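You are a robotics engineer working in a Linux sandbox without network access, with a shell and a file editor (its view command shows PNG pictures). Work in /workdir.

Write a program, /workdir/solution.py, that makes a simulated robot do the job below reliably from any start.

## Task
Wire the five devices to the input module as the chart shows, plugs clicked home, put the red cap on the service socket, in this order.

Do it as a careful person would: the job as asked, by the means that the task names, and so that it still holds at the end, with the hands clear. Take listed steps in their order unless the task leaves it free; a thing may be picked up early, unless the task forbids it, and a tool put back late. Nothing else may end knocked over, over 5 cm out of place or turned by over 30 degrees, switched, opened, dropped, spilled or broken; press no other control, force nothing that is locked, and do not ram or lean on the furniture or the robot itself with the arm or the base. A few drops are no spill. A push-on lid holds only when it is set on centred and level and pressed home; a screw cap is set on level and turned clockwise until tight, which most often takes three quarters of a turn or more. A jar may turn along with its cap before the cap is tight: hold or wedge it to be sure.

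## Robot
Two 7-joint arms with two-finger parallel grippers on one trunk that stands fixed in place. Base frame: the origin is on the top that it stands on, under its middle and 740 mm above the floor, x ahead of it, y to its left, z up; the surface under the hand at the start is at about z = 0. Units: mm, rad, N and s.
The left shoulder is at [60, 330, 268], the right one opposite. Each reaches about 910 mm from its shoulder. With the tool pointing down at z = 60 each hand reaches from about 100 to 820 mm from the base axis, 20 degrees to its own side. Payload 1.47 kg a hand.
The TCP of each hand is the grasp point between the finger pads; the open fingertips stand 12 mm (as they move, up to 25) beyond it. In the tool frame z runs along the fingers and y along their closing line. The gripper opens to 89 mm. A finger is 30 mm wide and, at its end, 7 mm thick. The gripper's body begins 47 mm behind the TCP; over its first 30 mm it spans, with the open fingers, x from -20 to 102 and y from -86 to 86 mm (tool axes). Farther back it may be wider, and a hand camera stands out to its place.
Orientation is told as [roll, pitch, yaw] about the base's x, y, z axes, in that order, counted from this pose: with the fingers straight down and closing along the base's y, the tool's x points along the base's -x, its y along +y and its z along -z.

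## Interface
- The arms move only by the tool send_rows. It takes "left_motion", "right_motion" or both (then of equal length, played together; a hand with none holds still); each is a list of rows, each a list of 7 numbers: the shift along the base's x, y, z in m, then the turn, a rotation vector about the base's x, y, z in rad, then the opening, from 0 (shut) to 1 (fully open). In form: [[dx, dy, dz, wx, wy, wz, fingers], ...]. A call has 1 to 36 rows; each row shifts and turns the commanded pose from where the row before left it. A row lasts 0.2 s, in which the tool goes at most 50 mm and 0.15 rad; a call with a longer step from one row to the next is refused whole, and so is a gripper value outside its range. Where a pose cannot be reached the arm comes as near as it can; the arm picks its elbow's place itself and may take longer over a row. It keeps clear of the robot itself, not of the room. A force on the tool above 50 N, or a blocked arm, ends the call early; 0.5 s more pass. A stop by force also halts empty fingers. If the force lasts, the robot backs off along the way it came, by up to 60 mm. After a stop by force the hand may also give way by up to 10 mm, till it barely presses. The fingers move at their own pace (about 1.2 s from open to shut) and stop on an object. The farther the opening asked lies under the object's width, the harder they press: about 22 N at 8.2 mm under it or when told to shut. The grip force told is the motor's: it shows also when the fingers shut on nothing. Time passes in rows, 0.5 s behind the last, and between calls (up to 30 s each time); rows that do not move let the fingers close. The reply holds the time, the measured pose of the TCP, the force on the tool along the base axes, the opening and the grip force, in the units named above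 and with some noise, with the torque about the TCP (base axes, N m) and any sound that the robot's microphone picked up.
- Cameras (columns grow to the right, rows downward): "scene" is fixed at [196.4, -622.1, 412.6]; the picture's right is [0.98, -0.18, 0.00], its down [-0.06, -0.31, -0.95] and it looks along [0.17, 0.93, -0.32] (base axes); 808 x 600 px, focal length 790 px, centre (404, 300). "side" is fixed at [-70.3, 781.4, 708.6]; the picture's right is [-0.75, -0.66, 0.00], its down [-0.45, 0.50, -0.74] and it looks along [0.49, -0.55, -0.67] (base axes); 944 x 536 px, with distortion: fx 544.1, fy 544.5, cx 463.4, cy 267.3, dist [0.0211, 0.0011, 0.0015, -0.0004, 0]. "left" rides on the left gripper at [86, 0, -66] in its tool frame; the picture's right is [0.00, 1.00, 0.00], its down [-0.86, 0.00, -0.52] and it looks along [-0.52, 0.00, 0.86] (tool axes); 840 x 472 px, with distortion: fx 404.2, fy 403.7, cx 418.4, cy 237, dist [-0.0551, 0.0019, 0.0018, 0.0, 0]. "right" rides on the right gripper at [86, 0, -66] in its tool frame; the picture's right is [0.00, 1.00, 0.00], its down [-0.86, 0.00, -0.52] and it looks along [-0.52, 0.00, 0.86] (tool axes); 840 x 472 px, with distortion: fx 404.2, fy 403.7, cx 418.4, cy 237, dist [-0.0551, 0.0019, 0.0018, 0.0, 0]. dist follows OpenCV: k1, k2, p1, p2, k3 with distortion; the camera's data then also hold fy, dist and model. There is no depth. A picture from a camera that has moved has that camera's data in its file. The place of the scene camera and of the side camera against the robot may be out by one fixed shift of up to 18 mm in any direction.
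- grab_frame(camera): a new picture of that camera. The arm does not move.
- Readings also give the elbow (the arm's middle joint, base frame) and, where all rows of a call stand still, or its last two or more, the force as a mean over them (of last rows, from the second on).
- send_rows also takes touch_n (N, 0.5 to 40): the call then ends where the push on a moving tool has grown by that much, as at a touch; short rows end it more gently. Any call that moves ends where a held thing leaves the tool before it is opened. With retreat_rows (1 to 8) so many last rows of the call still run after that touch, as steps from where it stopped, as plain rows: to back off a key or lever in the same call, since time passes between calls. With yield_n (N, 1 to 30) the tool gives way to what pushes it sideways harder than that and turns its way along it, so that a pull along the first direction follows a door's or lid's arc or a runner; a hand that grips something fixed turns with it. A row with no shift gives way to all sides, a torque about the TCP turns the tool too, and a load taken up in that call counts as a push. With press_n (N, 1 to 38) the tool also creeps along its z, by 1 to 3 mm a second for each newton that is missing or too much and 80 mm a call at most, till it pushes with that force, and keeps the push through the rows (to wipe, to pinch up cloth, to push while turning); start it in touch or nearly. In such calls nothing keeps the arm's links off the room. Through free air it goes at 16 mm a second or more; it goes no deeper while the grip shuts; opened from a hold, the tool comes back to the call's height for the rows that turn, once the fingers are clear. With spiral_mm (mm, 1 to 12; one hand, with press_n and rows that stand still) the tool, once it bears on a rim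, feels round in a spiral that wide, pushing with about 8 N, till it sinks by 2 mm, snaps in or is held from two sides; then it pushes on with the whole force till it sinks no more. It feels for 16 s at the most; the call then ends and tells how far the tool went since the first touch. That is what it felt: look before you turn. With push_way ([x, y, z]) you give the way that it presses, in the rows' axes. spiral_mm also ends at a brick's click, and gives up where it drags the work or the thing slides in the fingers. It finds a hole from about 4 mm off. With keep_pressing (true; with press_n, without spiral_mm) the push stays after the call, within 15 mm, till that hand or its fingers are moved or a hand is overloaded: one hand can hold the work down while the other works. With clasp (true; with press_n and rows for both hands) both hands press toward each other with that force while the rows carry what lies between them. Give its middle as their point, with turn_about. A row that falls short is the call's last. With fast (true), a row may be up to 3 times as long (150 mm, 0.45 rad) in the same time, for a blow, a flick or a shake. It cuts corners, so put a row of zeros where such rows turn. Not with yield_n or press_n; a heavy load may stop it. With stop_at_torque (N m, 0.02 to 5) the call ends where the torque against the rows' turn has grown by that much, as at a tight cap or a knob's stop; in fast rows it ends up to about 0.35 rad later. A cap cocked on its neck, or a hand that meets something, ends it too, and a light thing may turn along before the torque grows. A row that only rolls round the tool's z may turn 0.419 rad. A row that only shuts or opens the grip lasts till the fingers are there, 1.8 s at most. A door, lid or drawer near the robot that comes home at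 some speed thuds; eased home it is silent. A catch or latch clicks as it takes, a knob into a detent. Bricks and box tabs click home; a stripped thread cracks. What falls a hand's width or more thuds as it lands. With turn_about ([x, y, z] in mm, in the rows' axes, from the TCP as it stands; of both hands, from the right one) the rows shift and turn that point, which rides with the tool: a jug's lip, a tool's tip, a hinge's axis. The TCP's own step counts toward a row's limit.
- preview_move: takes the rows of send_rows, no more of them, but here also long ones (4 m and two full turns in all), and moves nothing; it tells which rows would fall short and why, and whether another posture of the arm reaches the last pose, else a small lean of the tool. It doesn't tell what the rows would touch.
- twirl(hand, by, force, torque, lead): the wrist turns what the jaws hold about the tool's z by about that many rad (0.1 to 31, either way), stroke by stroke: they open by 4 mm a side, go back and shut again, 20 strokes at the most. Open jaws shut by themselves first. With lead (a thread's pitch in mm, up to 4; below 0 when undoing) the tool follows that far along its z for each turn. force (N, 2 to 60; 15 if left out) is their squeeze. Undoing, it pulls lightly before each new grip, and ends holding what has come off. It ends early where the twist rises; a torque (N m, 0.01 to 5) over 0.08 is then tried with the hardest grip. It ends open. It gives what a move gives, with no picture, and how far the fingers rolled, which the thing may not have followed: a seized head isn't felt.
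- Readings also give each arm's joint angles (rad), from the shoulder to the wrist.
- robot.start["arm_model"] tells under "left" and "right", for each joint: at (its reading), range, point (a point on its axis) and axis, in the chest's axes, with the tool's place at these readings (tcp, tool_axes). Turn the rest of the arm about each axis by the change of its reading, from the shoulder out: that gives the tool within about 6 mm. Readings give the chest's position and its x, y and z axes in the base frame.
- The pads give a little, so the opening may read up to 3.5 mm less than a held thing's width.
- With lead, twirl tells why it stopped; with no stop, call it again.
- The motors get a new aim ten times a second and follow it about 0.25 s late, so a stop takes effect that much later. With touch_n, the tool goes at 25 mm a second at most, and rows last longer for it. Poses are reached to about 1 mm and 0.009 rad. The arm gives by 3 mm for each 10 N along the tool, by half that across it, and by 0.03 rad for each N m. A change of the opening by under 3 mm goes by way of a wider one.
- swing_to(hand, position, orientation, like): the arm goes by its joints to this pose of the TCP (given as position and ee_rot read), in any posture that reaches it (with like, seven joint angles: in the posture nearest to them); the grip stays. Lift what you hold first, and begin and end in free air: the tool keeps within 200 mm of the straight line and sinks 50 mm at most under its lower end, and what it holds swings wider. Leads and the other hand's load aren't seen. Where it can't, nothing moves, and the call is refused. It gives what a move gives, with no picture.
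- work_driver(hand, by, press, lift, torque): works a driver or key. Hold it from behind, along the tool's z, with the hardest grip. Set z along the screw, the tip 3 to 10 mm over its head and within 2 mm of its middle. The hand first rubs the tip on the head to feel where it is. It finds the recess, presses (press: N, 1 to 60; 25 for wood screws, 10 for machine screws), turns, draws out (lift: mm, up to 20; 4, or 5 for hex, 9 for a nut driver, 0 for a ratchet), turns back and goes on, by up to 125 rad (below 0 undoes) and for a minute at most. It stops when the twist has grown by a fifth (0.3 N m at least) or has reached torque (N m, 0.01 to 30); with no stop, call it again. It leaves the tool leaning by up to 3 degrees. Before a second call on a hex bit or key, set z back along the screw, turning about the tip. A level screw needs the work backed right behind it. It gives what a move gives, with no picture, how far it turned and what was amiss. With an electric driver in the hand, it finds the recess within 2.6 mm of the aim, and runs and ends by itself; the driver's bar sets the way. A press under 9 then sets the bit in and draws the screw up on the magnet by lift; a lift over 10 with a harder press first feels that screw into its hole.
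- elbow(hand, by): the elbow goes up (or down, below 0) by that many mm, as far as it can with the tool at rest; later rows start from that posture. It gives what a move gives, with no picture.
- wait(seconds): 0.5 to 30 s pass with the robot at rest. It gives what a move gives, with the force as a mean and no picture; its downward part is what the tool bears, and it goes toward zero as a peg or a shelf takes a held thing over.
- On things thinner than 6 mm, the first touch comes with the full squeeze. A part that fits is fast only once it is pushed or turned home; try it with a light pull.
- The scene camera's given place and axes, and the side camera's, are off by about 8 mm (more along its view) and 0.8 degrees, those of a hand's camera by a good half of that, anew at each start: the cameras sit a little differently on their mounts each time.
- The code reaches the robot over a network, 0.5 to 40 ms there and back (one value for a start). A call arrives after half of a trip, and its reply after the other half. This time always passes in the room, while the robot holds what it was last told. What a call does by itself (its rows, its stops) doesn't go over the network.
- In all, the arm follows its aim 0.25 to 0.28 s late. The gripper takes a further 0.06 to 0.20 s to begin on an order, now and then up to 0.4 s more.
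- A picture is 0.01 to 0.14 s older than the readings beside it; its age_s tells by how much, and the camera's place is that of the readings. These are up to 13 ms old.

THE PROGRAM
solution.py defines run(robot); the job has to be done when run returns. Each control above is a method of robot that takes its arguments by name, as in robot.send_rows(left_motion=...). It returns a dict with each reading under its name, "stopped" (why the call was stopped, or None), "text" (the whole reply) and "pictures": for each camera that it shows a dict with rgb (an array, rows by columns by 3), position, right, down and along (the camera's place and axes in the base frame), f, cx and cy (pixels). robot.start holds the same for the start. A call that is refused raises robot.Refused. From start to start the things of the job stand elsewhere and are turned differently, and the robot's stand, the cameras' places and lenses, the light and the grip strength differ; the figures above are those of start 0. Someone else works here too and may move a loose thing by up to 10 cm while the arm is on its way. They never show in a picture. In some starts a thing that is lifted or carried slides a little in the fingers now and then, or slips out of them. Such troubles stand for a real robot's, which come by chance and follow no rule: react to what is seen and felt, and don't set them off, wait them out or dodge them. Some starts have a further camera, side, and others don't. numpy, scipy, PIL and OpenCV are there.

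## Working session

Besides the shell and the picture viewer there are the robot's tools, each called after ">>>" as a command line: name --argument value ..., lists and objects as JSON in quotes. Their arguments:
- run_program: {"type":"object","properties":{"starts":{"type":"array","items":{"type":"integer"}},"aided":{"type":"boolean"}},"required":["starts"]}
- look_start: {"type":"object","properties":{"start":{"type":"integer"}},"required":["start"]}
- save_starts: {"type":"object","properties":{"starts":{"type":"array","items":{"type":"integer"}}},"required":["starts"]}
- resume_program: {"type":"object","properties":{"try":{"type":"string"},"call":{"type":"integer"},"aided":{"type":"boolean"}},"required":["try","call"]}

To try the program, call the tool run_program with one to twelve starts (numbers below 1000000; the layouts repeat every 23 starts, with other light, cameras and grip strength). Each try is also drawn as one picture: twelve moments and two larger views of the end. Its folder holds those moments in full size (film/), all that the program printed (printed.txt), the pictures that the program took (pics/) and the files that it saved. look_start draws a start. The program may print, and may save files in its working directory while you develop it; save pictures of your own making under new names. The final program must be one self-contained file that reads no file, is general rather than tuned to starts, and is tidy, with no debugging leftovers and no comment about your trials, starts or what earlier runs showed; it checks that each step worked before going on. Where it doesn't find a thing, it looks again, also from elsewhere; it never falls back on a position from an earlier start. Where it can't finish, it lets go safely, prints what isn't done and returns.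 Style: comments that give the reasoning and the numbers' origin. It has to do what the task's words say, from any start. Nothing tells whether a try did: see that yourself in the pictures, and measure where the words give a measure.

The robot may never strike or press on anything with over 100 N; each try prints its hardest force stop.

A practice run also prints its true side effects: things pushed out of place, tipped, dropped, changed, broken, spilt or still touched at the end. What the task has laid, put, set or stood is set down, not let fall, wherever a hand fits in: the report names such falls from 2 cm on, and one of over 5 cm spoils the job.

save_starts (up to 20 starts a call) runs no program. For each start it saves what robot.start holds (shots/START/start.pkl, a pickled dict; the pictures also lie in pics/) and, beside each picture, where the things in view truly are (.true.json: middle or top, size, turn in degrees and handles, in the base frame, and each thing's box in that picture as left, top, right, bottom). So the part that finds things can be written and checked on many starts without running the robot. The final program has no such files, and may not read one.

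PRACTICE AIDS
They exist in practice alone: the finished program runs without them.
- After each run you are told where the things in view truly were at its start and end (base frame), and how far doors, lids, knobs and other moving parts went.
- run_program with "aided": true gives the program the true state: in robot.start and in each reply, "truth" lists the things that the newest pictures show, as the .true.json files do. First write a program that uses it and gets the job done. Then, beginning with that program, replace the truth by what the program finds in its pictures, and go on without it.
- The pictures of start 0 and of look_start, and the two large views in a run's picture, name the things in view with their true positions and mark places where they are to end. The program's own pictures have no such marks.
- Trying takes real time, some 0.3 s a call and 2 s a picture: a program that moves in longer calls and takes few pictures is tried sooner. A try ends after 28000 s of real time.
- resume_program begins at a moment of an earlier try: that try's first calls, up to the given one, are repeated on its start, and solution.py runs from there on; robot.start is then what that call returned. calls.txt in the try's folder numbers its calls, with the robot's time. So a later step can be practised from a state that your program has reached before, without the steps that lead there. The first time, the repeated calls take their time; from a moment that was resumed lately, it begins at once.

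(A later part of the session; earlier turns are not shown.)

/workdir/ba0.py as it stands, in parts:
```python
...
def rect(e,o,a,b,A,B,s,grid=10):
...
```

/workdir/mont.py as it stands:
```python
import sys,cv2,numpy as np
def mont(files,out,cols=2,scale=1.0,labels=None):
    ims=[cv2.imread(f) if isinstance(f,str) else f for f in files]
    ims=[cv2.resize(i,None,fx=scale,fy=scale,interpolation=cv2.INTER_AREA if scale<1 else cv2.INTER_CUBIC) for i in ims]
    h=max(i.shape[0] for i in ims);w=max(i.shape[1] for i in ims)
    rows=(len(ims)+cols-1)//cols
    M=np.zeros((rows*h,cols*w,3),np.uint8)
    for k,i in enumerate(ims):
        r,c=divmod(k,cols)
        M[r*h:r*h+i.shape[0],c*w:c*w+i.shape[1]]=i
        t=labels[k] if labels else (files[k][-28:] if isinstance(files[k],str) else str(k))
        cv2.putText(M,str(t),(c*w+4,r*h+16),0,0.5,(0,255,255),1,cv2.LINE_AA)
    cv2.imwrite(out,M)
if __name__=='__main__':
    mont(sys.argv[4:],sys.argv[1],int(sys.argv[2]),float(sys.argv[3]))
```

```bash
cd /workdir; grep -E "PLAN|INHAND|RESULT|reach|MOVED" runs/006_start1/printed.txt | cut -c1-200; echo;  grep -E "PLAN|INHAND|RESULT|reach|MOVED" runs/006_start10/printed.txt | cut -c1-250 | head -50; grep -m4 -B4 reach runs/006_start17/printed.txt | cut -c1-250
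```

```text
PLAN 19.3 (('black', 0), ('purple', 1), ('orange', 0), ('yellow', 1)) [325.  59.   8.] [ 0.9 -0.5  0. ]
INHAND [-4.2 -0.2 21.4] exp [-4.2 -0.3 22. ] 0.0 90
RESULT [412.0, 50.0, 45.0] -1.0 89
PLAN 22.8 (('black', 1), ('purple', 1), ('orange', 0), ('yellow', 1)) [290. -33.   8.] [ 0.8 -0.5  0. ]
INHAND [-2.3 -0.1 19.6] exp [-1.9 -0.5 19.9] 0.0 90
RESULT [412.0, -170.0, 45.0] 0.0 90
PLAN 22.6 (('purple', 1), ('orange', 0), ('yellow', 1), ('orange', 1)) [375. 167.   8.] [1.  0.1 0. ]
INHAND [-3.3 -0.4 20.8] exp [-3.3 -0.4 21.3] 0.0 90
RESULT [412.0, 100.0, 45.0] 0.0 89
PLAN 22.8 (('orange', 0), ('yellow', 1), ('blue', 1), ('orange', 1)) [363. 211.   8.] [ 1.  -0.1  0. ]
INHAND [-3.5 -0.2 22. ] exp [-3.8  2.2 22. ] 0.0 90
RESULT [412.0, 150.0, 46.0] -1.0 89
PLAN 23.4 (('yellow', 1), ('blue', 1), ('orange', 1), ('purple', 0)) [366. 301.   8.] [0.9 0.3 0. ]
INHAND [-3.2  0.2 21.8] exp [-3.1  1.4 22.2] 0.0 90
RESULT [412.0, 200.0, 45.0] -1.0 89
PLAN 24.2 (('blue', 1), ('orange', 1), ('purple', 0), ('yellow', 0)) [ 360. -238.    8.] [1. 0. 0.]
INHAND [-3.5  0.  20.3] exp [-3.9  0.6 20.8] 0.0 90
RESULT [412.0, -250.0, 45.0] 0.0 90
PLAN 23.5 (('orange', 1), ('purple', 0), ('yellow', 0), ('blue', 0)) [340. 126.   8.] [1.  0.1 0. ]
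INHAND [-5.6 -0.1 20.3] exp [-2.  -0.2 20. ] 0.0 91
RESULT [412.0, -90.0, 45.0] 0.0 91
PLAN 36.7 (('purple', 0), ('yellow', 0), ('blue', 0)) [335. 197.   8.] [0.3 0.9 0. ]
INHAND [ 0.6  1.7 48.3] exp [-21.1  29.9  37.3] 70.0 90
PLAN 38.0 (('yellow', 0), ('blue', 0), ('purple', 0)) [340. 380.   8.] [0.7 0.8 0. ]
INHAND [-3.3 -0.4 21.8] exp [-3.5  0.3 22. ] 0.0 90
RESULT [413.0, 390.0, 45.0] 0.0 90
PLAN 38.0 (('blue', 0), ('purple', 0)) [ 358. -148.    8.] [1. 0. 0.]
MOVED [ 359. -146.    8.]
PLAN 37.2 (('blue', 0), ('purple', 0)) [ 359. -146.    8.] [1.  0.1 0. ]
INHAND [-4.1  0.2 23.1] exp [-1.4  1.6 24.6] -2.0 97
RESULT [396.0, 4.0, 12.0] 37.0 77
PLAN 24.9 (('blue', 0), ('purple', 0)) [396.   4.  12.] [0.8 0.6 0. ]
INHAND [-3.3 -0.5 16.9] exp [-3.   0.3 20.4] 3.0 76
RESULT [386.0, 7.0, 12.0] 40.0 75
PLAN 26.3 (('blue', 0), ('purple', 0)) [386.   7.  12.] [0.8 0.6 0. ]
INHAND [-4.4  0.2 17.2] exp [-4.  -1.  20.2] 3.0 79
RESULT [406.0, -1.0, 48.0] 3.0 85

PLAN 41.2 (('orange', 0), ('purple', 0), ('purple', 1), ('black', 1)) [313.  17.   8.] [1.  0.3 0. ]
INHAND [-4.1 -0.3 20.1] exp [-4.3 -0.6 20.5] 0.0 90
RESULT [412.0, 50.0, 45.0] 0.0 90
PLAN 40.5 (('purple', 0), ('purple', 1), ('yellow', 0), ('blue', 1)) [380. 188.   8.] [ 1.  -0.2  0. ]
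INHAND [-4.7  0.1 19.8] exp [-4.4  0.1 20.1] 0.0 90
RESULT [412.0, 200.0, 45.0] -1.0 90
PLAN 41.2 (('purple', 1), ('yellow', 0), ('blue', 1), ('black', 0)) [363. 101.   8.] [ 1.  -0.2  0. ]
INHAND [-3.4  0.1 19.6] exp [-3.3  0.8 20.5] 0.0 90
RESULT [412.0, 0.0, 45.0] 0.0 90
PLAN 40.3 (('yellow', 0), ('blue', 1), ('black', 0), ('orange', 1)) [261. 205.   8.] [1.  0.1 0. ]
INHAND [-3.3 -0.  20.1] exp [-3.7  0.  20.5] 0.0 90
RESULT [413.0, 290.0, 45.0] 0.0 90
PLAN 39.2 (('blue', 1), ('black', 0), ('orange', 1), ('black', 1)) [ 379. -340.    8.] [1. 0. 0.]
INHAND [-4.1 -0.  20.1] exp [-4.1  0.6 20.8] 0.0 89
RESULT [412.0, -350.0, 45.0] 0.0 89
PLAN 37.9 (('black', 0), ('orange', 1), ('black', 1), ('blue', 0)) [ 361. -126.    8.] [ 0.8 -0.6  0. ]
INHAND [-4.6  0.2 19.8] exp [-4.4 -0.5 20.5] 0.0 90
RESULT [412.0, -50.0, 45.0] 0.0 90
PLAN 47.6 (('orange', 1), ('black', 1), ('blue', 0), ('yellow', 1)) [373. -76.   9.] [ 0.8 -0.6  0. ]
MOVED [372. -74.   8.]
PLAN 50.1 (('orange', 1), ('black', 0), ('black', 1), ('blue', 0)) [372. -74.   8.] [ 0.8 -0.6  0. ]
MOVED [373. -71.   8.]
PLAN 50.6 (('orange', 1), ('black', 0), ('black', 1), ('blue', 0)) [373. -71.   8.] [ 0.8 -0.6  0. ]
INHAND [-3.4 -0.4 23.3] exp [-3.4  0.5 23.8] 1.0 94
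RESULT [412.0, -190.0, 44.0] 1.0 92
PLAN 40.9 (('black', 0), ('blue', 0), ('black', 1), ('yellow', 1)) [ 304. -238.    8.] [ 0.9 -0.5  0. ]
  r 183.7 [ 297.7 -233.3   95.4] e [ -76.1 -183.    29.4] f [-0.5 -0.2 -0.3] o 15.5  ['right hand out of reach, approached as far as the arm can: row 7 (row 7: joint 1, 7 at its end (1 is at the shoulder); short by 1.0 mm and 0.052 rad)']
INHAND [-99.6  -2.6  99.4] exp [-4.9 -1.3 20.9] -56.0 77
RESULT [412.0, -50.0, 45.0] 0.0 89
PLAN 24.9 (('blue', 0), ('black', 1), ('yellow', 1)) [ 379. -255.    8.] [1. 0. 0.]
INHAND [-3.7  0.3 20.6] exp [-4.  -0.5 21. ] 0.0 89
RESULT [412.0, -100.0, 46.0] 1.0 87
PLAN 23.7 (('black', 1), ('yellow', 1)) [ 410. -242.   11.] [ 0.6 -0.8  0. ]
INHAND [-17.   26.4 124.3] exp [ 6.8 -1.1 85.7] -55.0 77
PLAN 23.7 (('black', 1), ('yellow', 1)) [ 410. -242.   11.] [ 0.6 -0.8  0. ]
INHAND [-19.1  27.7 124.6] exp [ 5.   0.3 86.4] -55.0 77
  r 16.9 [ 281.1 -518.8  288. ] e [ 1.1  1.2 -2. ] f [ 0.7 -1.1  0.3] o 88.8  
  l 17.9 [300.2 519.6 279.7] e [ 0.2  0.7 -0.3] f [0.4 0.6 0.4] o 88.6  
  l 20.0 [290.7 300.4 188.6] e [ 0.7  0.4 -1.4] f [-0.4  0.5  0.6] o 88.6  
  l 22.1 [330.9 249.1 105.5] e [ 0.9 -0.9  0.5] f [-0.4 -1.2 -0.3] o 88.6  
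  l 23.5 [329.9 273.3 104.5] e [ -0.1 -76.7  -0.5] f [-0.4 -0.5  0.7] o 88.6  ["left hand out of reach, approached as far as the arm can: row 2 (row 2: the arm would meet the robot's body; short by 5.0 mm and 0.052 rad)"]
  l 24.3 [330.1 273.  104.7] e [  0.1 -27.   14.7] f [0.6 0.  0.1] o 88.6  ["left hand out of reach, approached as far as the arm can: row 1 (row 1: the arm would meet the robot's body; short by 10.0 mm and 0.105 rad)"]
--
  l 43.2 [407.5 549.6  62.1] e [-0.1 -0.1 -0.1] f [-0.6  0.2 -0.3] o 25.3  
  l 45.3 [331.5 541.  174.6] e [1.5 1.  4.6] f [0.  0.4 0.4] o 25.3  
RESULT [413.0, 540.0, 45.0] 0.0 89
PLAN 32.3 (('blue', 1), ('yellow', 1), ('purple', 0), ('black', 1)) [310.   3.   8.] [ 0.8 -0.6  0. ]
  l 48.4 [303.2  56.6 168.3] e [ 3.2 53.6 -1.7] f [ 0.  -0.2  0.7] o 28.1  ["left hand out of reach, approached as far as the arm can: row 11 (row 11: the arm would meet the robot's body; short by 9.0 mm and 0.0 rad)"]
PICK ('blue', 1) [310.   3.   8.] -38.0 90
  l 49.8 [303.8  26.5 131.5] e [-0.9 19.3 82.4] f [-0.3  0.9  0.3] o 28.1  ["left hand out of reach, approached as far as the arm can: row 4 (row 4: the arm would meet the robot's body; short by 4.0 mm and 0.035 rad)"]
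```

View /workdir/runs/006_start0/film.png

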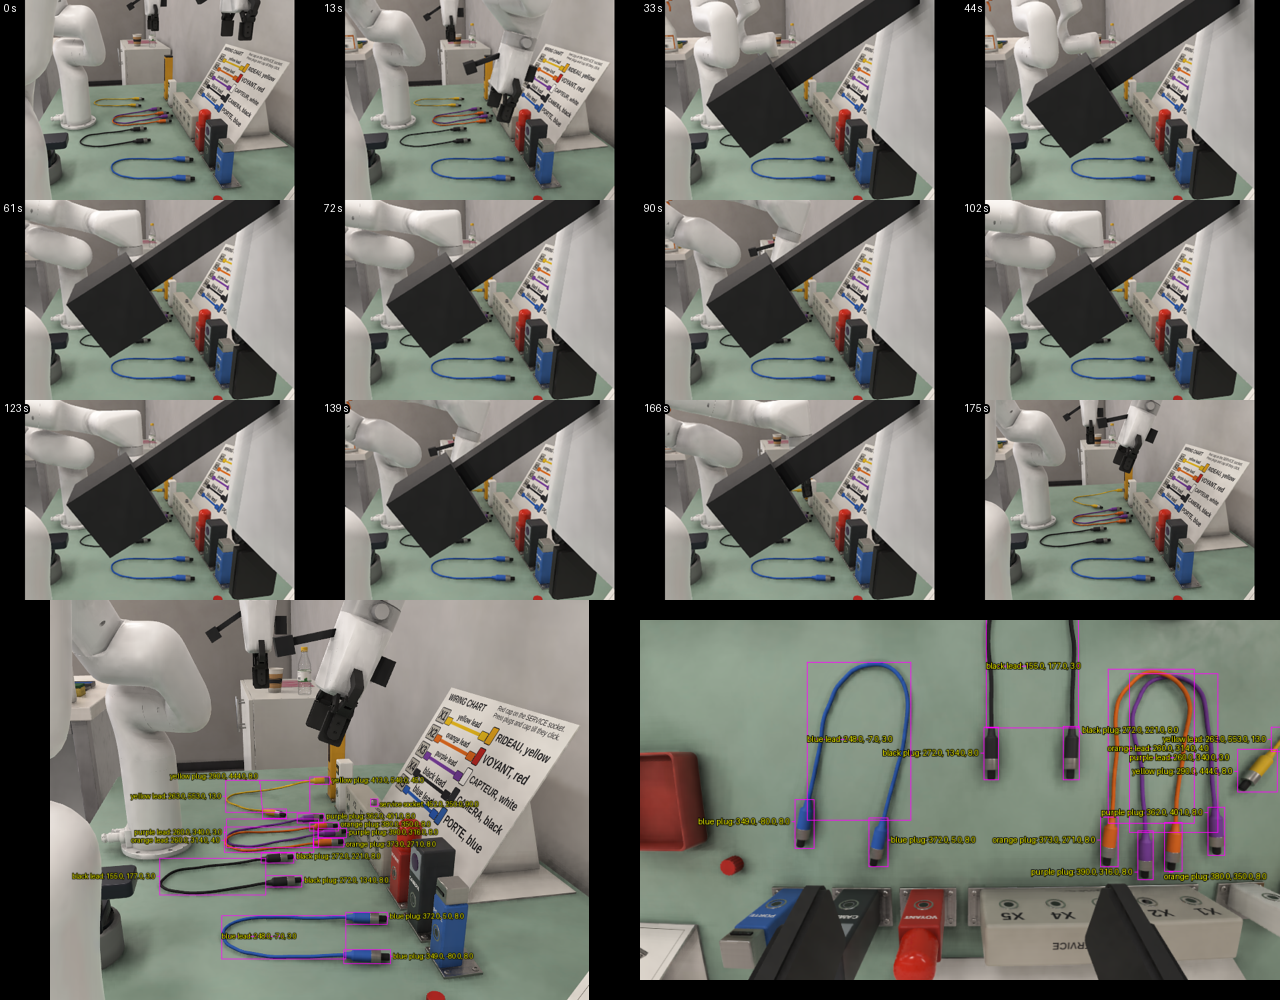

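```bash
cd /workdir; cat > show.py <<'E'
import sys,pickle,cv2
from mont import mont
def load(run):
    L=pickle.load(open(f'runs/{run}/log.pkl','rb'))
    for e in L:
        if e['cam']['rgb'].ndim<3: e['cam']['rgb']=cv2.imdecode(e['cam']['rgb'],1)
    return L
if __name__=='__main__':
    L=load(sys.argv[1]);sel=sys.argv[2].split(',');cols=int(sys.argv[3]);sc=float(sys.argv[4])
    def ok(i,e):
        for s in sel:
            if s==e['tag'] or s==str(i):return True
            if '-' in s and s[0].isdigit():
                a,b=s.split('-')
                if int(a)<=i<=int(b):return True
    I=[i for i,e in enumerate(L) if ok(i,e)]
    mont([L[i]['cam']['rgb'][...,::-1].copy() for i in I],sys.argv[5] if len(sys.argv)>5 else 'v/a.png',cols,sc,[f"{i} {L[i]['tag']} {L[i]['hand']}" for i in I])
E
python3 show.py 006_start1 over,end 4 0.5;python3 show.py 006_start10 over,end 4 0.5 v/b.png
```

```text
(no output)
```

View /workdir/v/a.png

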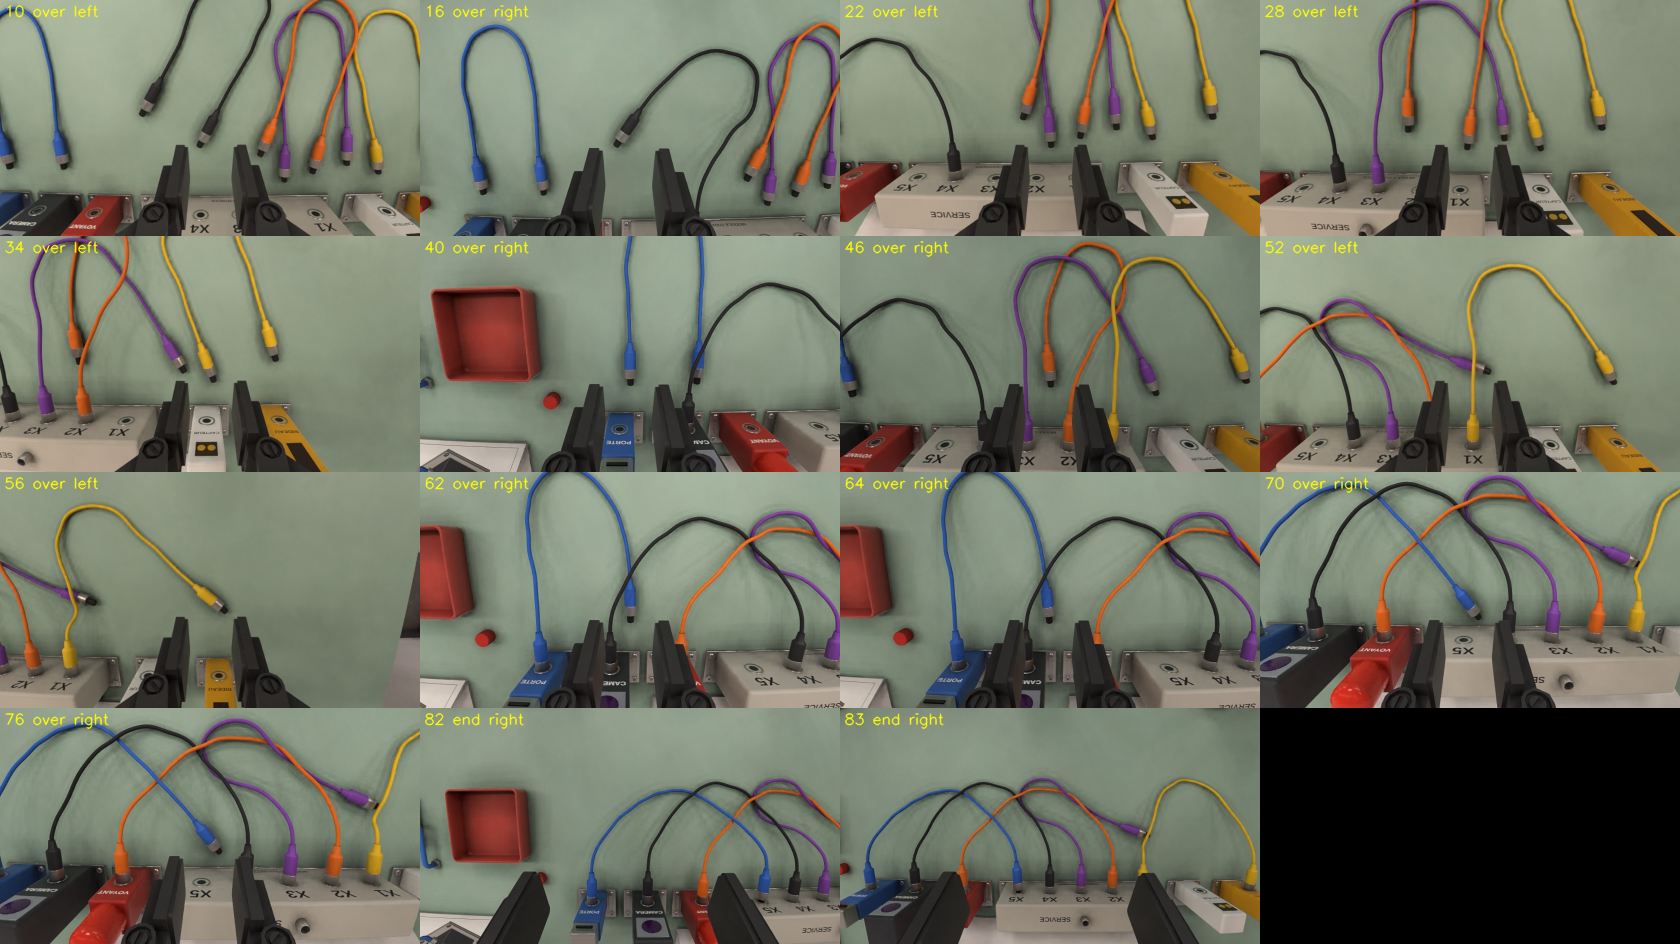

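View /workdir/v/b.png

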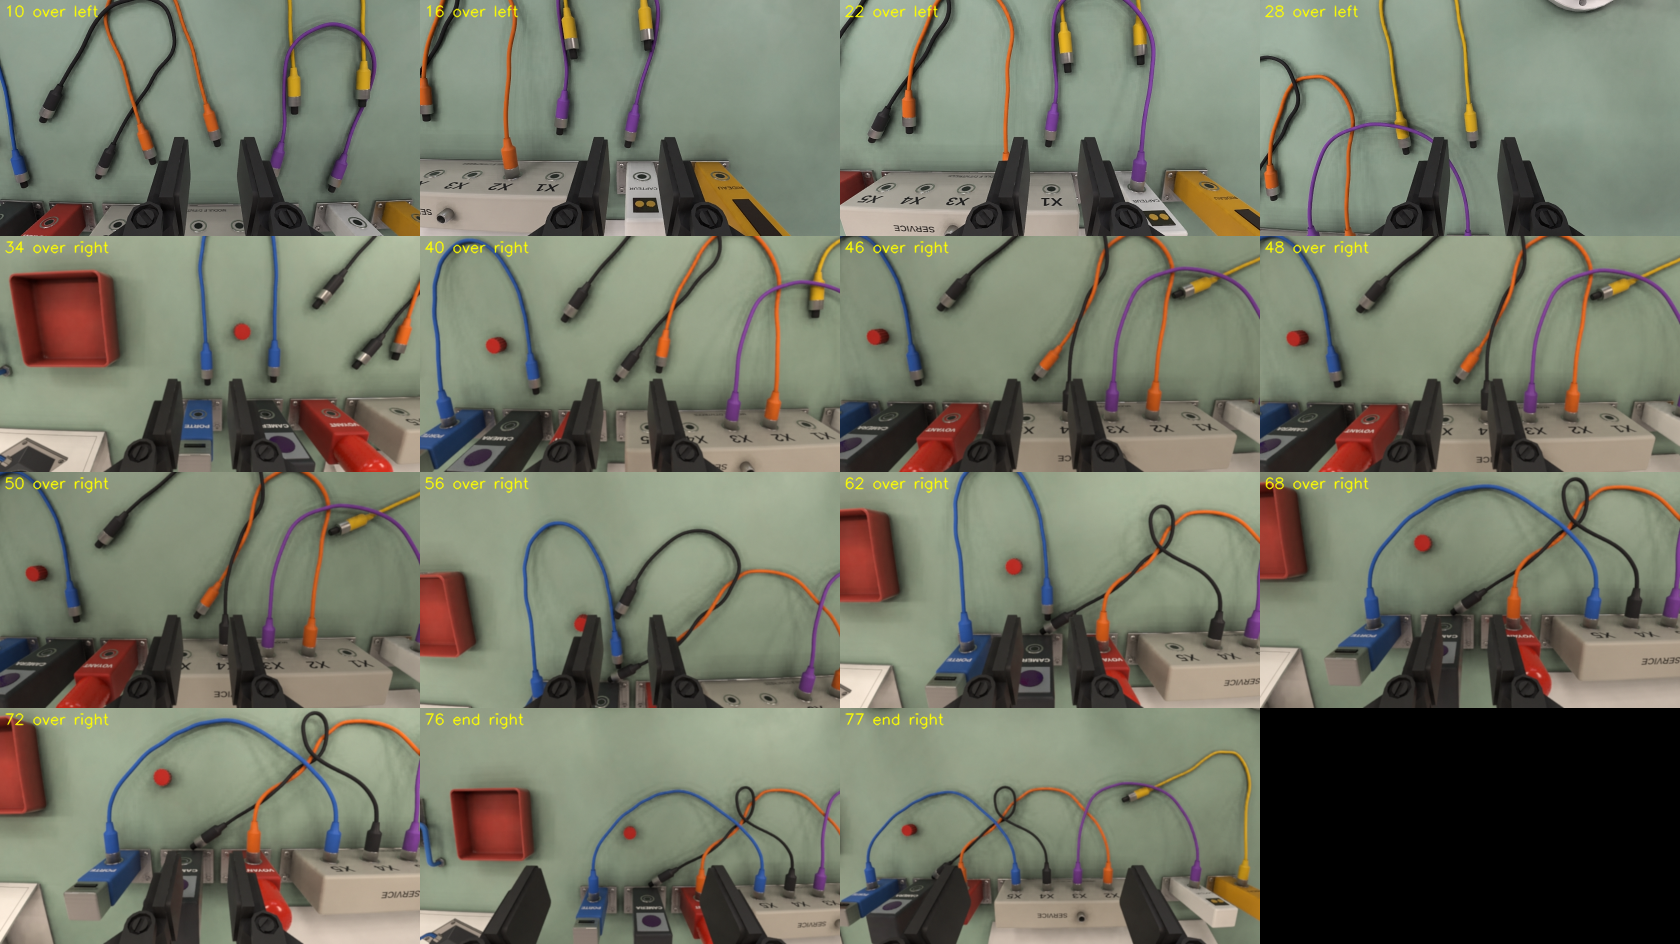

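```bash
cd /workdir; cat > kin.py <<'E'
import pickle,numpy as np
from scipy.spatial.transform import Rotation as Rot
from scipy.optimize import least_squares
np.set_printoptions(precision=2,suppress=True,linewidth=200)
for s in range(23):
    S=pickle.load(open(f'shots/{s}/start.pkl','rb'))
    print(s,np.array(S['left_position']).round(),np.array(S['left_joint angles']),np.array(S['left_elbow']).round(),'|',np.array(S['right_position']).round(),np.array(S['right_joint angles']))
E
python3 kin.py; python3 show.py 006_start1 13,14,25,26,37,49,50,67,68,73,74,79 3 1; python3 - <<'E'
import sys;sys.path.insert(0,'/workdir')
import os;os.chdir('/workdir')
from show import *
L=load('006_start1')
I=[12,13,14,24,25,26,31,32,36,37,38,43,49,66,67,68,73,79]
mont([L[i]['cam']['rgb'][260:440,350:490,::-1].copy() for i in I],'v/a.png',6,2,[f"{i} {L[i]['tag']}" for i in I])
E
```

```text
0 [374. 520. 331.] [-1.1  -0.43  0.45  2.12  0.18  1.42  2.42] [ 45. 249. 553.] | [492.   1. 349.] [ 0.36  0.26  0.36  1.39 -0.09  1.51 -2.43]
1 [412. 211. 316.] [ 1.46 -0.64 -0.85  2.13 -0.47  1.48 -2.37] [ 83. 480. 526.] | [381. -92. 297.] [ 0.85 -0.27 -0.19  2.12 -0.05  1.29 -2.46]
2 [333. 205. 381.] [ 1.11 -0.67 -0.43  2.11 -0.26  1.64 -2.4 ] [ 18. 467. 529.] | [ 375. -114.  382.] [ 0.97 -0.33 -0.29  1.92 -0.09  1.54 -2.45]
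3 [388. 253. 298.] [ 0.9  -0.58 -0.52  2.29 -0.28  1.38 -2.63] [  5. 443. 541.] | [384. -76. 375.] [ 0.73 -0.21 -0.05  1.84 -0.01  1.51 -2.47]
4 [388.  51. 331.] [ 0.58 -0.17  0.12  1.93  0.02  1.38 -2.46] [ 61. 325. 567.] | [ 378. -267.  331.] [ 1.27 -0.79 -0.71  2.2  -0.48  1.59 -2.43]
5 [415. 204. 323.] [ 1.48 -0.61 -0.85  2.09 -0.45  1.49 -2.38] [ 84. 473. 527.] | [382. -87. 340.] [ 0.8  -0.26 -0.13  1.99 -0.04  1.41 -2.46]
6 [408. 218. 328.] [ 1.46 -0.67 -0.83  2.1  -0.47  1.53 -2.37] [ 85. 488. 521.] | [380. -93. 362.] [ 0.81 -0.27 -0.15  1.93 -0.04  1.48 -2.47]
7 [387.  58. 314.] [ 0.58 -0.18  0.1   1.99  0.02  1.33 -2.46] [ 55. 329. 567.] | [ 331. -209.  352.] [ 1.07 -0.7  -0.43  2.22 -0.27  1.57 -2.41]
8 [421. 469. 288.] [-1.07 -0.39  0.6   2.18  0.23  1.29  2.57] [ 54. 255. 553.] | [455.  84. 302.] [ 0.73  0.34  0.1   1.4  -0.03  1.41 -2.31]
9 [342. 190. 374.] [ 1.11 -0.61 -0.44  2.11 -0.25  1.6  -2.4 ] [ 24. 456. 534.] | [382. -84. 288.] [ 0.77 -0.25 -0.11  2.13 -0.03  1.26 -2.47]
10 [448. 118. 285.] [ 0.48 -0.12  0.02  2.01  0.    1.25 -2.64] [ 73. 320. 566.] | [ 363. -288.  336.] [ 1.23 -0.87 -0.68  2.23 -0.5   1.65 -2.43]
11 [436. 452. 296.] [-0.89 -0.33  0.5   2.13  0.16  1.3   2.68] [ 44. 274. 560.] | [391.  25. 372.] [ 0.74  0.04  0.08  1.58 -0.    1.52 -2.32]
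12 [385.  68. 334.] [ 0.81 -0.21 -0.12  1.96 -0.02  1.39 -2.44] [ 58. 342. 564.] | [ 395. -241.  310.] [ 1.31 -0.7  -0.77  2.21 -0.47  1.49 -2.42]
13 [496. 433. 298.] [-1.59 -0.34  1.19  1.94  0.33  1.34  2.64] [109. 249. 548.] | [389. -48. 338.] [ 0.63 -0.15  0.07  1.89  0.01  1.4  -2.44]
14 [350. 303. 378.] [ 0.9  -0.74 -0.49  2.14 -0.33  1.68 -2.65] [-22. 474. 514.] | [391.  30. 354.] [ 0.75  0.04  0.08  1.64 -0.    1.47 -2.31]
15 [342. 191. 346.] [ 1.09 -0.63 -0.44  2.2  -0.25  1.53 -2.4 ] [ 17. 459. 531.] | [ 360. -154.  373.] [ 1.07 -0.48 -0.4   2.04 -0.18  1.55 -2.43]
16 [338. 197. 372.] [ 0.9  -0.6  -0.31  2.13 -0.17  1.58 -2.5 ] [ -4. 436. 539.] | [ 426. -180.  295.] [ 1.43 -0.47 -0.86  2.12 -0.36  1.35 -2.44]
17 [339. 386. 375.] [-0.76 -0.7   0.35  2.17  0.23  1.64  2.67] [-38. 214. 525.] | [463.   2. 347.] [ 0.51  0.16  0.2   1.51 -0.03  1.48 -2.43]
18 [388.  48. 334.] [ 0.65 -0.16  0.06  1.91  0.01  1.39 -2.44] [ 64. 323. 562.] | [ 411. -270.  385.] [ 1.48 -0.74 -0.82  1.94 -0.52  1.74 -2.43]
19 [447. 232. 302.] [ 1.24 -0.43 -0.83  2.09 -0.32  1.36 -2.61] [ 67. 428. 547.] | [ 363. -147.  368.] [ 1.   -0.44 -0.34  2.04 -0.14  1.52 -2.45]
20 [390. 509. 331.] [-0.79 -0.36  0.24  2.1   0.08  1.4   2.56] [ 29. 282. 558.] | [388.  54. 319.] [ 0.79  0.09  0.08  1.68 -0.01  1.38 -2.27]
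21 [384.  77. 354.] [ 0.69 -0.23 -0.03  1.92 -0.01  1.45 -2.47] [ 50. 342. 566.] | [ 339. -196.  364.] [ 1.09 -0.64 -0.43  2.15 -0.25  1.58 -2.41]
22 [377. 268. 343.] [ 0.58 -0.55 -0.28  2.2  -0.15  1.48 -2.79] [-23. 403. 544.] | [ 371. -126.  302.] [ 0.99 -0.39 -0.34  2.19 -0.13  1.32 -2.44]
```

View /workdir/v/a.png

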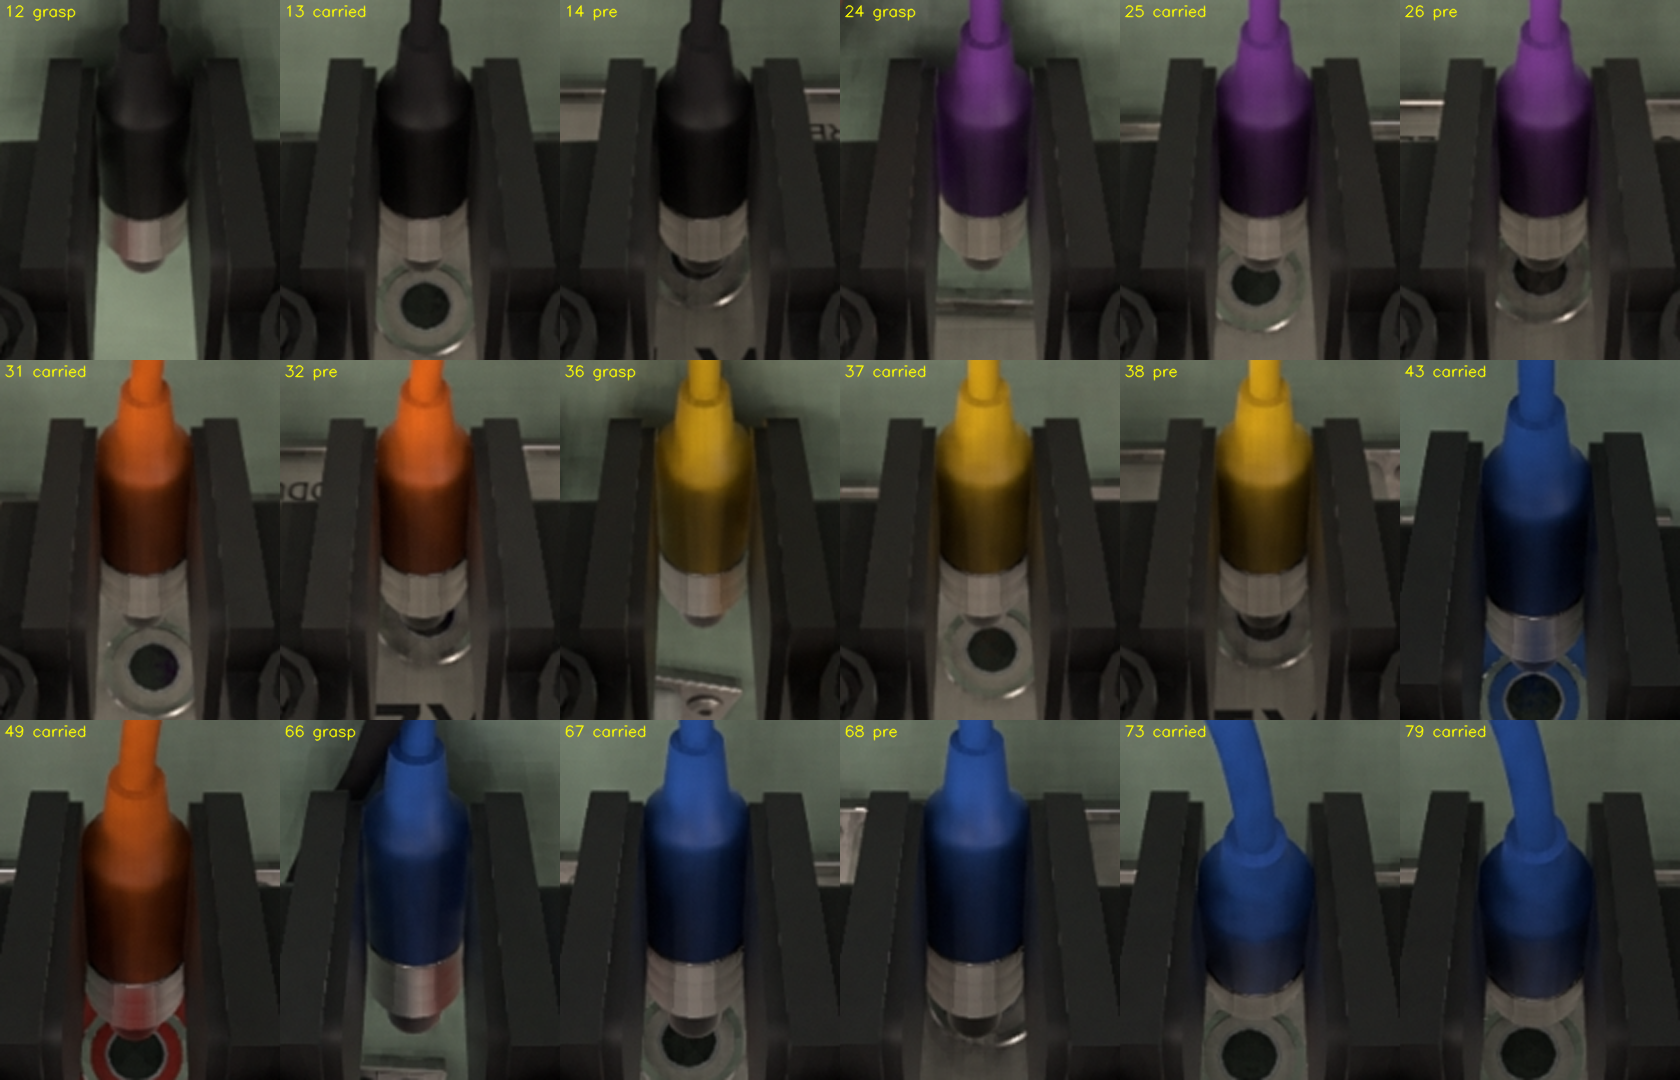

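```bash
cd /workdir; cat > col.py <<'E'
import pickle,json,numpy as np,cv2
np.set_printoptions(precision=2,suppress=True,linewidth=200)
def proj(c,P):
    q=(np.array(P,float)-c['position'])@np.array([c['right'],c['down'],c['along']]).T
    K=np.array([[c['f'],0,c['cx']],[0,c['fy'],c['cy']],[0,0,1]])
    return cv2.projectPoints(q.reshape(-1,3),np.zeros(3),np.zeros(3),K,np.array(c['dist']))[0].reshape(-1,2)
out={}
for s in range(23):
    S=pickle.load(open(f'shots/{s}/start.pkl','rb'))
    T=json.load(open(f'shots/{s}/pics/000_scene.true.json'))['things']
    for h in ('left','right'):
        c=S['pictures'][h];im=c['rgb'].astype(float)
        top=im[:200].reshape(-1,3);m=(top[:,1]>top[:,0]*1.02)&(top[:,1]>top[:,2]*1.05)&(top[:,1]>60)
        tab=np.median(top[m],0);print(s,h,tab,tab/tab[1],m.mean().round(2),end=' | ' if h=='left' else '\n')
        for t in T:
            if 'plug' in t['name'] and 'box' in t or 'plug' in t['name']:
                y=np.radians(t['yaw']+90);u=proj(c,np.array(t['centre'])-5*np.array([np.cos(y),np.sin(y),0]))[0]
                if 12<u[0]<828 and 12<u[1]<300:
                    p=im[int(u[1])-8:int(u[1])+9,int(u[0])-8:int(u[0])+9].reshape(-1,3)/tab
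                    d=np.linalg.norm(p-1,axis=1);p=np.median(p[d>np.percentile(d,60)],0)
                    out.setdefault(t['name'],[]).append(p)
for k,v in out.items():
    v=np.array(v);hsv=cv2.cvtColor((v*[.82,1,.82]/2).astype(np.float32)[None],cv2.COLOR_RGB2HSV)[0]
    print(k,len(v),np.percentile(v,[5,50,95],axis=0).ravel(),np.percentile(hsv,[3,50,97],axis=0).T.ravel())
E
python3 col.py
```

```text
0 left [128. 147. 130.] [0.87 1.   0.88] 0.71 | 0 right [123. 138. 120.] [0.89 1.   0.87] 0.51
1 left [127. 138. 116.] [0.92 1.   0.84] 0.69 | 1 right [138. 152. 132.] [0.91 1.   0.87] 0.73
2 left [117. 136. 120.] [0.86 1.   0.88] 0.85 | 2 right [139. 159. 138.] [0.87 1.   0.87] 0.69
3 left [101. 115.  98.] [0.88 1.   0.85] 0.8 | 3 right [121. 128. 106.] [0.95 1.   0.83] 0.65
4 left [112. 129. 114.] [0.87 1.   0.88] 0.73 | 4 right [130. 137. 116.] [0.95 1.   0.85] 0.68
5 left [129. 145. 126.] [0.89 1.   0.87] 0.68 | 5 right [145. 161. 142.] [0.9  1.   0.88] 0.7
6 left [105. 117. 100.] [0.9  1.   0.85] 0.7 | 6 right [123. 135. 116.] [0.91 1.   0.86] 0.65
7 left [116. 128. 110.] [0.91 1.   0.86] 0.75 | 7 right [129. 146. 130.] [0.88 1.   0.89] 0.8
8 left [113. 122. 100.] [0.93 1.   0.82] 0.69 | 8 right [120. 131. 110.] [0.92 1.   0.84] 0.56
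9 left [170. 190. 164.] [0.89 1.   0.86] 0.82 | 9 right [148. 170. 147.] [0.87 1.   0.86] 0.77
10 left [118. 131. 116.] [0.9  1.   0.89] 0.59 | 10 right [135. 146. 123.] [0.92 1.   0.84] 0.71
11 left [104. 116. 101.] [0.9  1.   0.87] 0.65 | 11 right [128. 143. 128.] [0.9 1.  0.9] 0.65
12 left [110. 129. 115.] [0.85 1.   0.89] 0.77 | 12 right [134. 152. 134.] [0.88 1.   0.88] 0.68
13 left [113. 126. 107.] [0.9  1.   0.85] 0.53 | 13 right [133. 145. 120.] [0.92 1.   0.83] 0.66
14 left [129. 145. 127.] [0.89 1.   0.88] 0.8 | 14 right [113. 123. 106.] [0.92 1.   0.86] 0.63
15 left [ 90. 104.  90.] [0.87 1.   0.87] 0.89 | 15 right [126. 142. 124.] [0.89 1.   0.87] 0.7
16 left [139. 157. 134.] [0.89 1.   0.85] 0.83 | 16 right [111. 122. 102.] [0.91 1.   0.84] 0.62
17 left [123. 140. 123.] [0.88 1.   0.88] 0.81 | 17 right [112. 125. 107.] [0.9  1.   0.86] 0.54
18 left [113. 130. 112.] [0.87 1.   0.86] 0.73 | 18 right [116. 128. 104.] [0.91 1.   0.81] 0.61
19 left [124. 141. 124.] [0.88 1.   0.88] 0.64 | 19 right [137. 149. 124.] [0.92 1.   0.83] 0.72
20 left [129. 144. 121.] [0.9  1.   0.84] 0.69 | 20 right [115. 136. 119.] [0.85 1.   0.88] 0.74
21 left [102. 120. 108.] [0.85 1.   0.9 ] 0.73 | 21 right [135. 153. 131.] [0.88 1.   0.86] 0.76
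22 left [103. 114.  95.] [0.9  1.   0.83] 0.74 | 22 right [119. 134. 114.] [0.89 1.   0.85] 0.72
yellow plug 36 [0.95 0.68 0.24 1.63 1.13 0.27 1.72 1.21 0.33] [48.49 49.12 54.    0.65  0.83  0.85  0.31  0.67  0.71]
orange plug 73 [0.87 0.4  0.23 1.6  0.66 0.26 1.69 0.71 0.29] [23.77 24.87 26.72  0.65  0.84  0.86  0.29  0.66  0.7 ]
purple plug 71 [0.48 0.31 0.52 0.74 0.39 0.94 0.9  0.43 1.13] [269.71 276.14 283.66   0.23   0.49   0.55   0.21   0.38   0.47]
blue plug 42 [0.24 0.37 0.74 0.34 0.53 1.13 0.39 0.61 1.31] [202.43 216.89 218.19   0.53   0.69   0.72   0.21   0.46   0.54]
black plug 58 [0.23 0.21 0.23 0.3  0.26 0.29 0.33 0.28 0.33] [ 71.41 100.91 137.45   0.04   0.07   0.12   0.1    0.13   0.14]
```

```bash
cd /workdir; cat > m2.py <<'E'
import io,contextlib
with contextlib.redirect_stdout(io.StringIO()):
    from ba0 import *
from mont import mont
S=pickle.load(open('shots/1/start.pkl','rb'))
el=('left',0,0,0,S['pictures']['left']);er=('right',0,0,0,S['pictures']['right'])
def ray(e,u):
    x=X[:6] if e[0]=='left' else X[6:12]
    c=e[4];p,R=cam(e);p=p+R@x[:3];R=R@Rot.from_rotvec(x[3:6]).as_matrix()
    K=np.array([[c['f'],0,c['cx']],[0,c['fy'],c['cy']],[0,0,1]])
    n=cv2.undistortPoints(np.array([[u]],float),K,np.array(c['dist'])).ravel()
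    return p,R@[*n,1]
def tri(*o):
    A=np.zeros((3,3));b=np.zeros(3)
    for e,u in o:
        p,d=ray(e,u);d/=np.linalg.norm(d);M=np.eye(3)-np.outer(d,d);A+=M;b+=M@p
    return np.linalg.solve(A,b)
def onx(e,u,x=430):
    p,d=ray(e,u);return p+d*(x-p[0])/d[0]
print('yellow top',onx(el,(700,235)),onx(el,(768,232)),'white',onx(el,(514,171)),onx(el,(563,171)))
print('blue',onx(er,(177,217)),'black',onx(er,(274,225)),onx(er,(345,225)),'module',onx(er,(490,205)),onx(el,(440,156)))
print('X5 label',tri((el,(477,270)),(er,(787,311))),'X3',tri((el,(482,354)),(er,(820,400))))
print('red top',tri((el,(28,196)),(er,(421,247))))
print('serv',tri((el,(282,186)),(er,(665,235)),(L[7],(268,466)),(L[10],(260,188))))
c=tri((er,(143,147)),(L[8],(72,285)),(L[6],(37,381)));print('cap',c)
def ax(d):d=np.radians(d);return [np.cos(d),np.sin(d),0],[-np.sin(d),np.cos(d),0]
p=cam(L[8])[0];d=c-p;a=np.degrees(np.arctan2(d[1],d[0]));print(np.degrees(np.arctan2(d[2],np.hypot(d[0],d[1]))))
p2=cam(L[2])[0]
mont([rect(er,[c[0],c[1],14],[1,0,0],[0,1,0],(-20,20),(-20,20),10,5),rect(L[8],[c[0],c[1],0],ax(a)[1],[0,0,-1],(-20,20),(-30,10),10,5),
rect(L[4],[452,100,0],[0,1,0],[0,0,-1],(-20,20),(-110,-70),10,5),rect(el,[452,100,95],[1,0,0],[0,1,0],(-20,20),(-20,20),10,5)],'v/a.png',4)
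E
python3 m2.py
```

```text
yellow top [430.   362.6  207.88] [430.   405.32 204.54] white [430.   279.14 118.28] [430.   314.98 117.86]
blue [ 430.   -264.62  109.01] black [ 430.   -190.72  120.25] [ 430.   -142.27  119.86] module [430.   -39.13  88.23] [430.   227.4   87.25]
X5 label [547.6  266.61  75.77] X3 [588.56 265.12 145.61]
red top [445.68 -90.54 121.39]
serv [453.17 100.    91.99]
cap [ 409.88 -345.06    8.76]
-26.245845331517295
```

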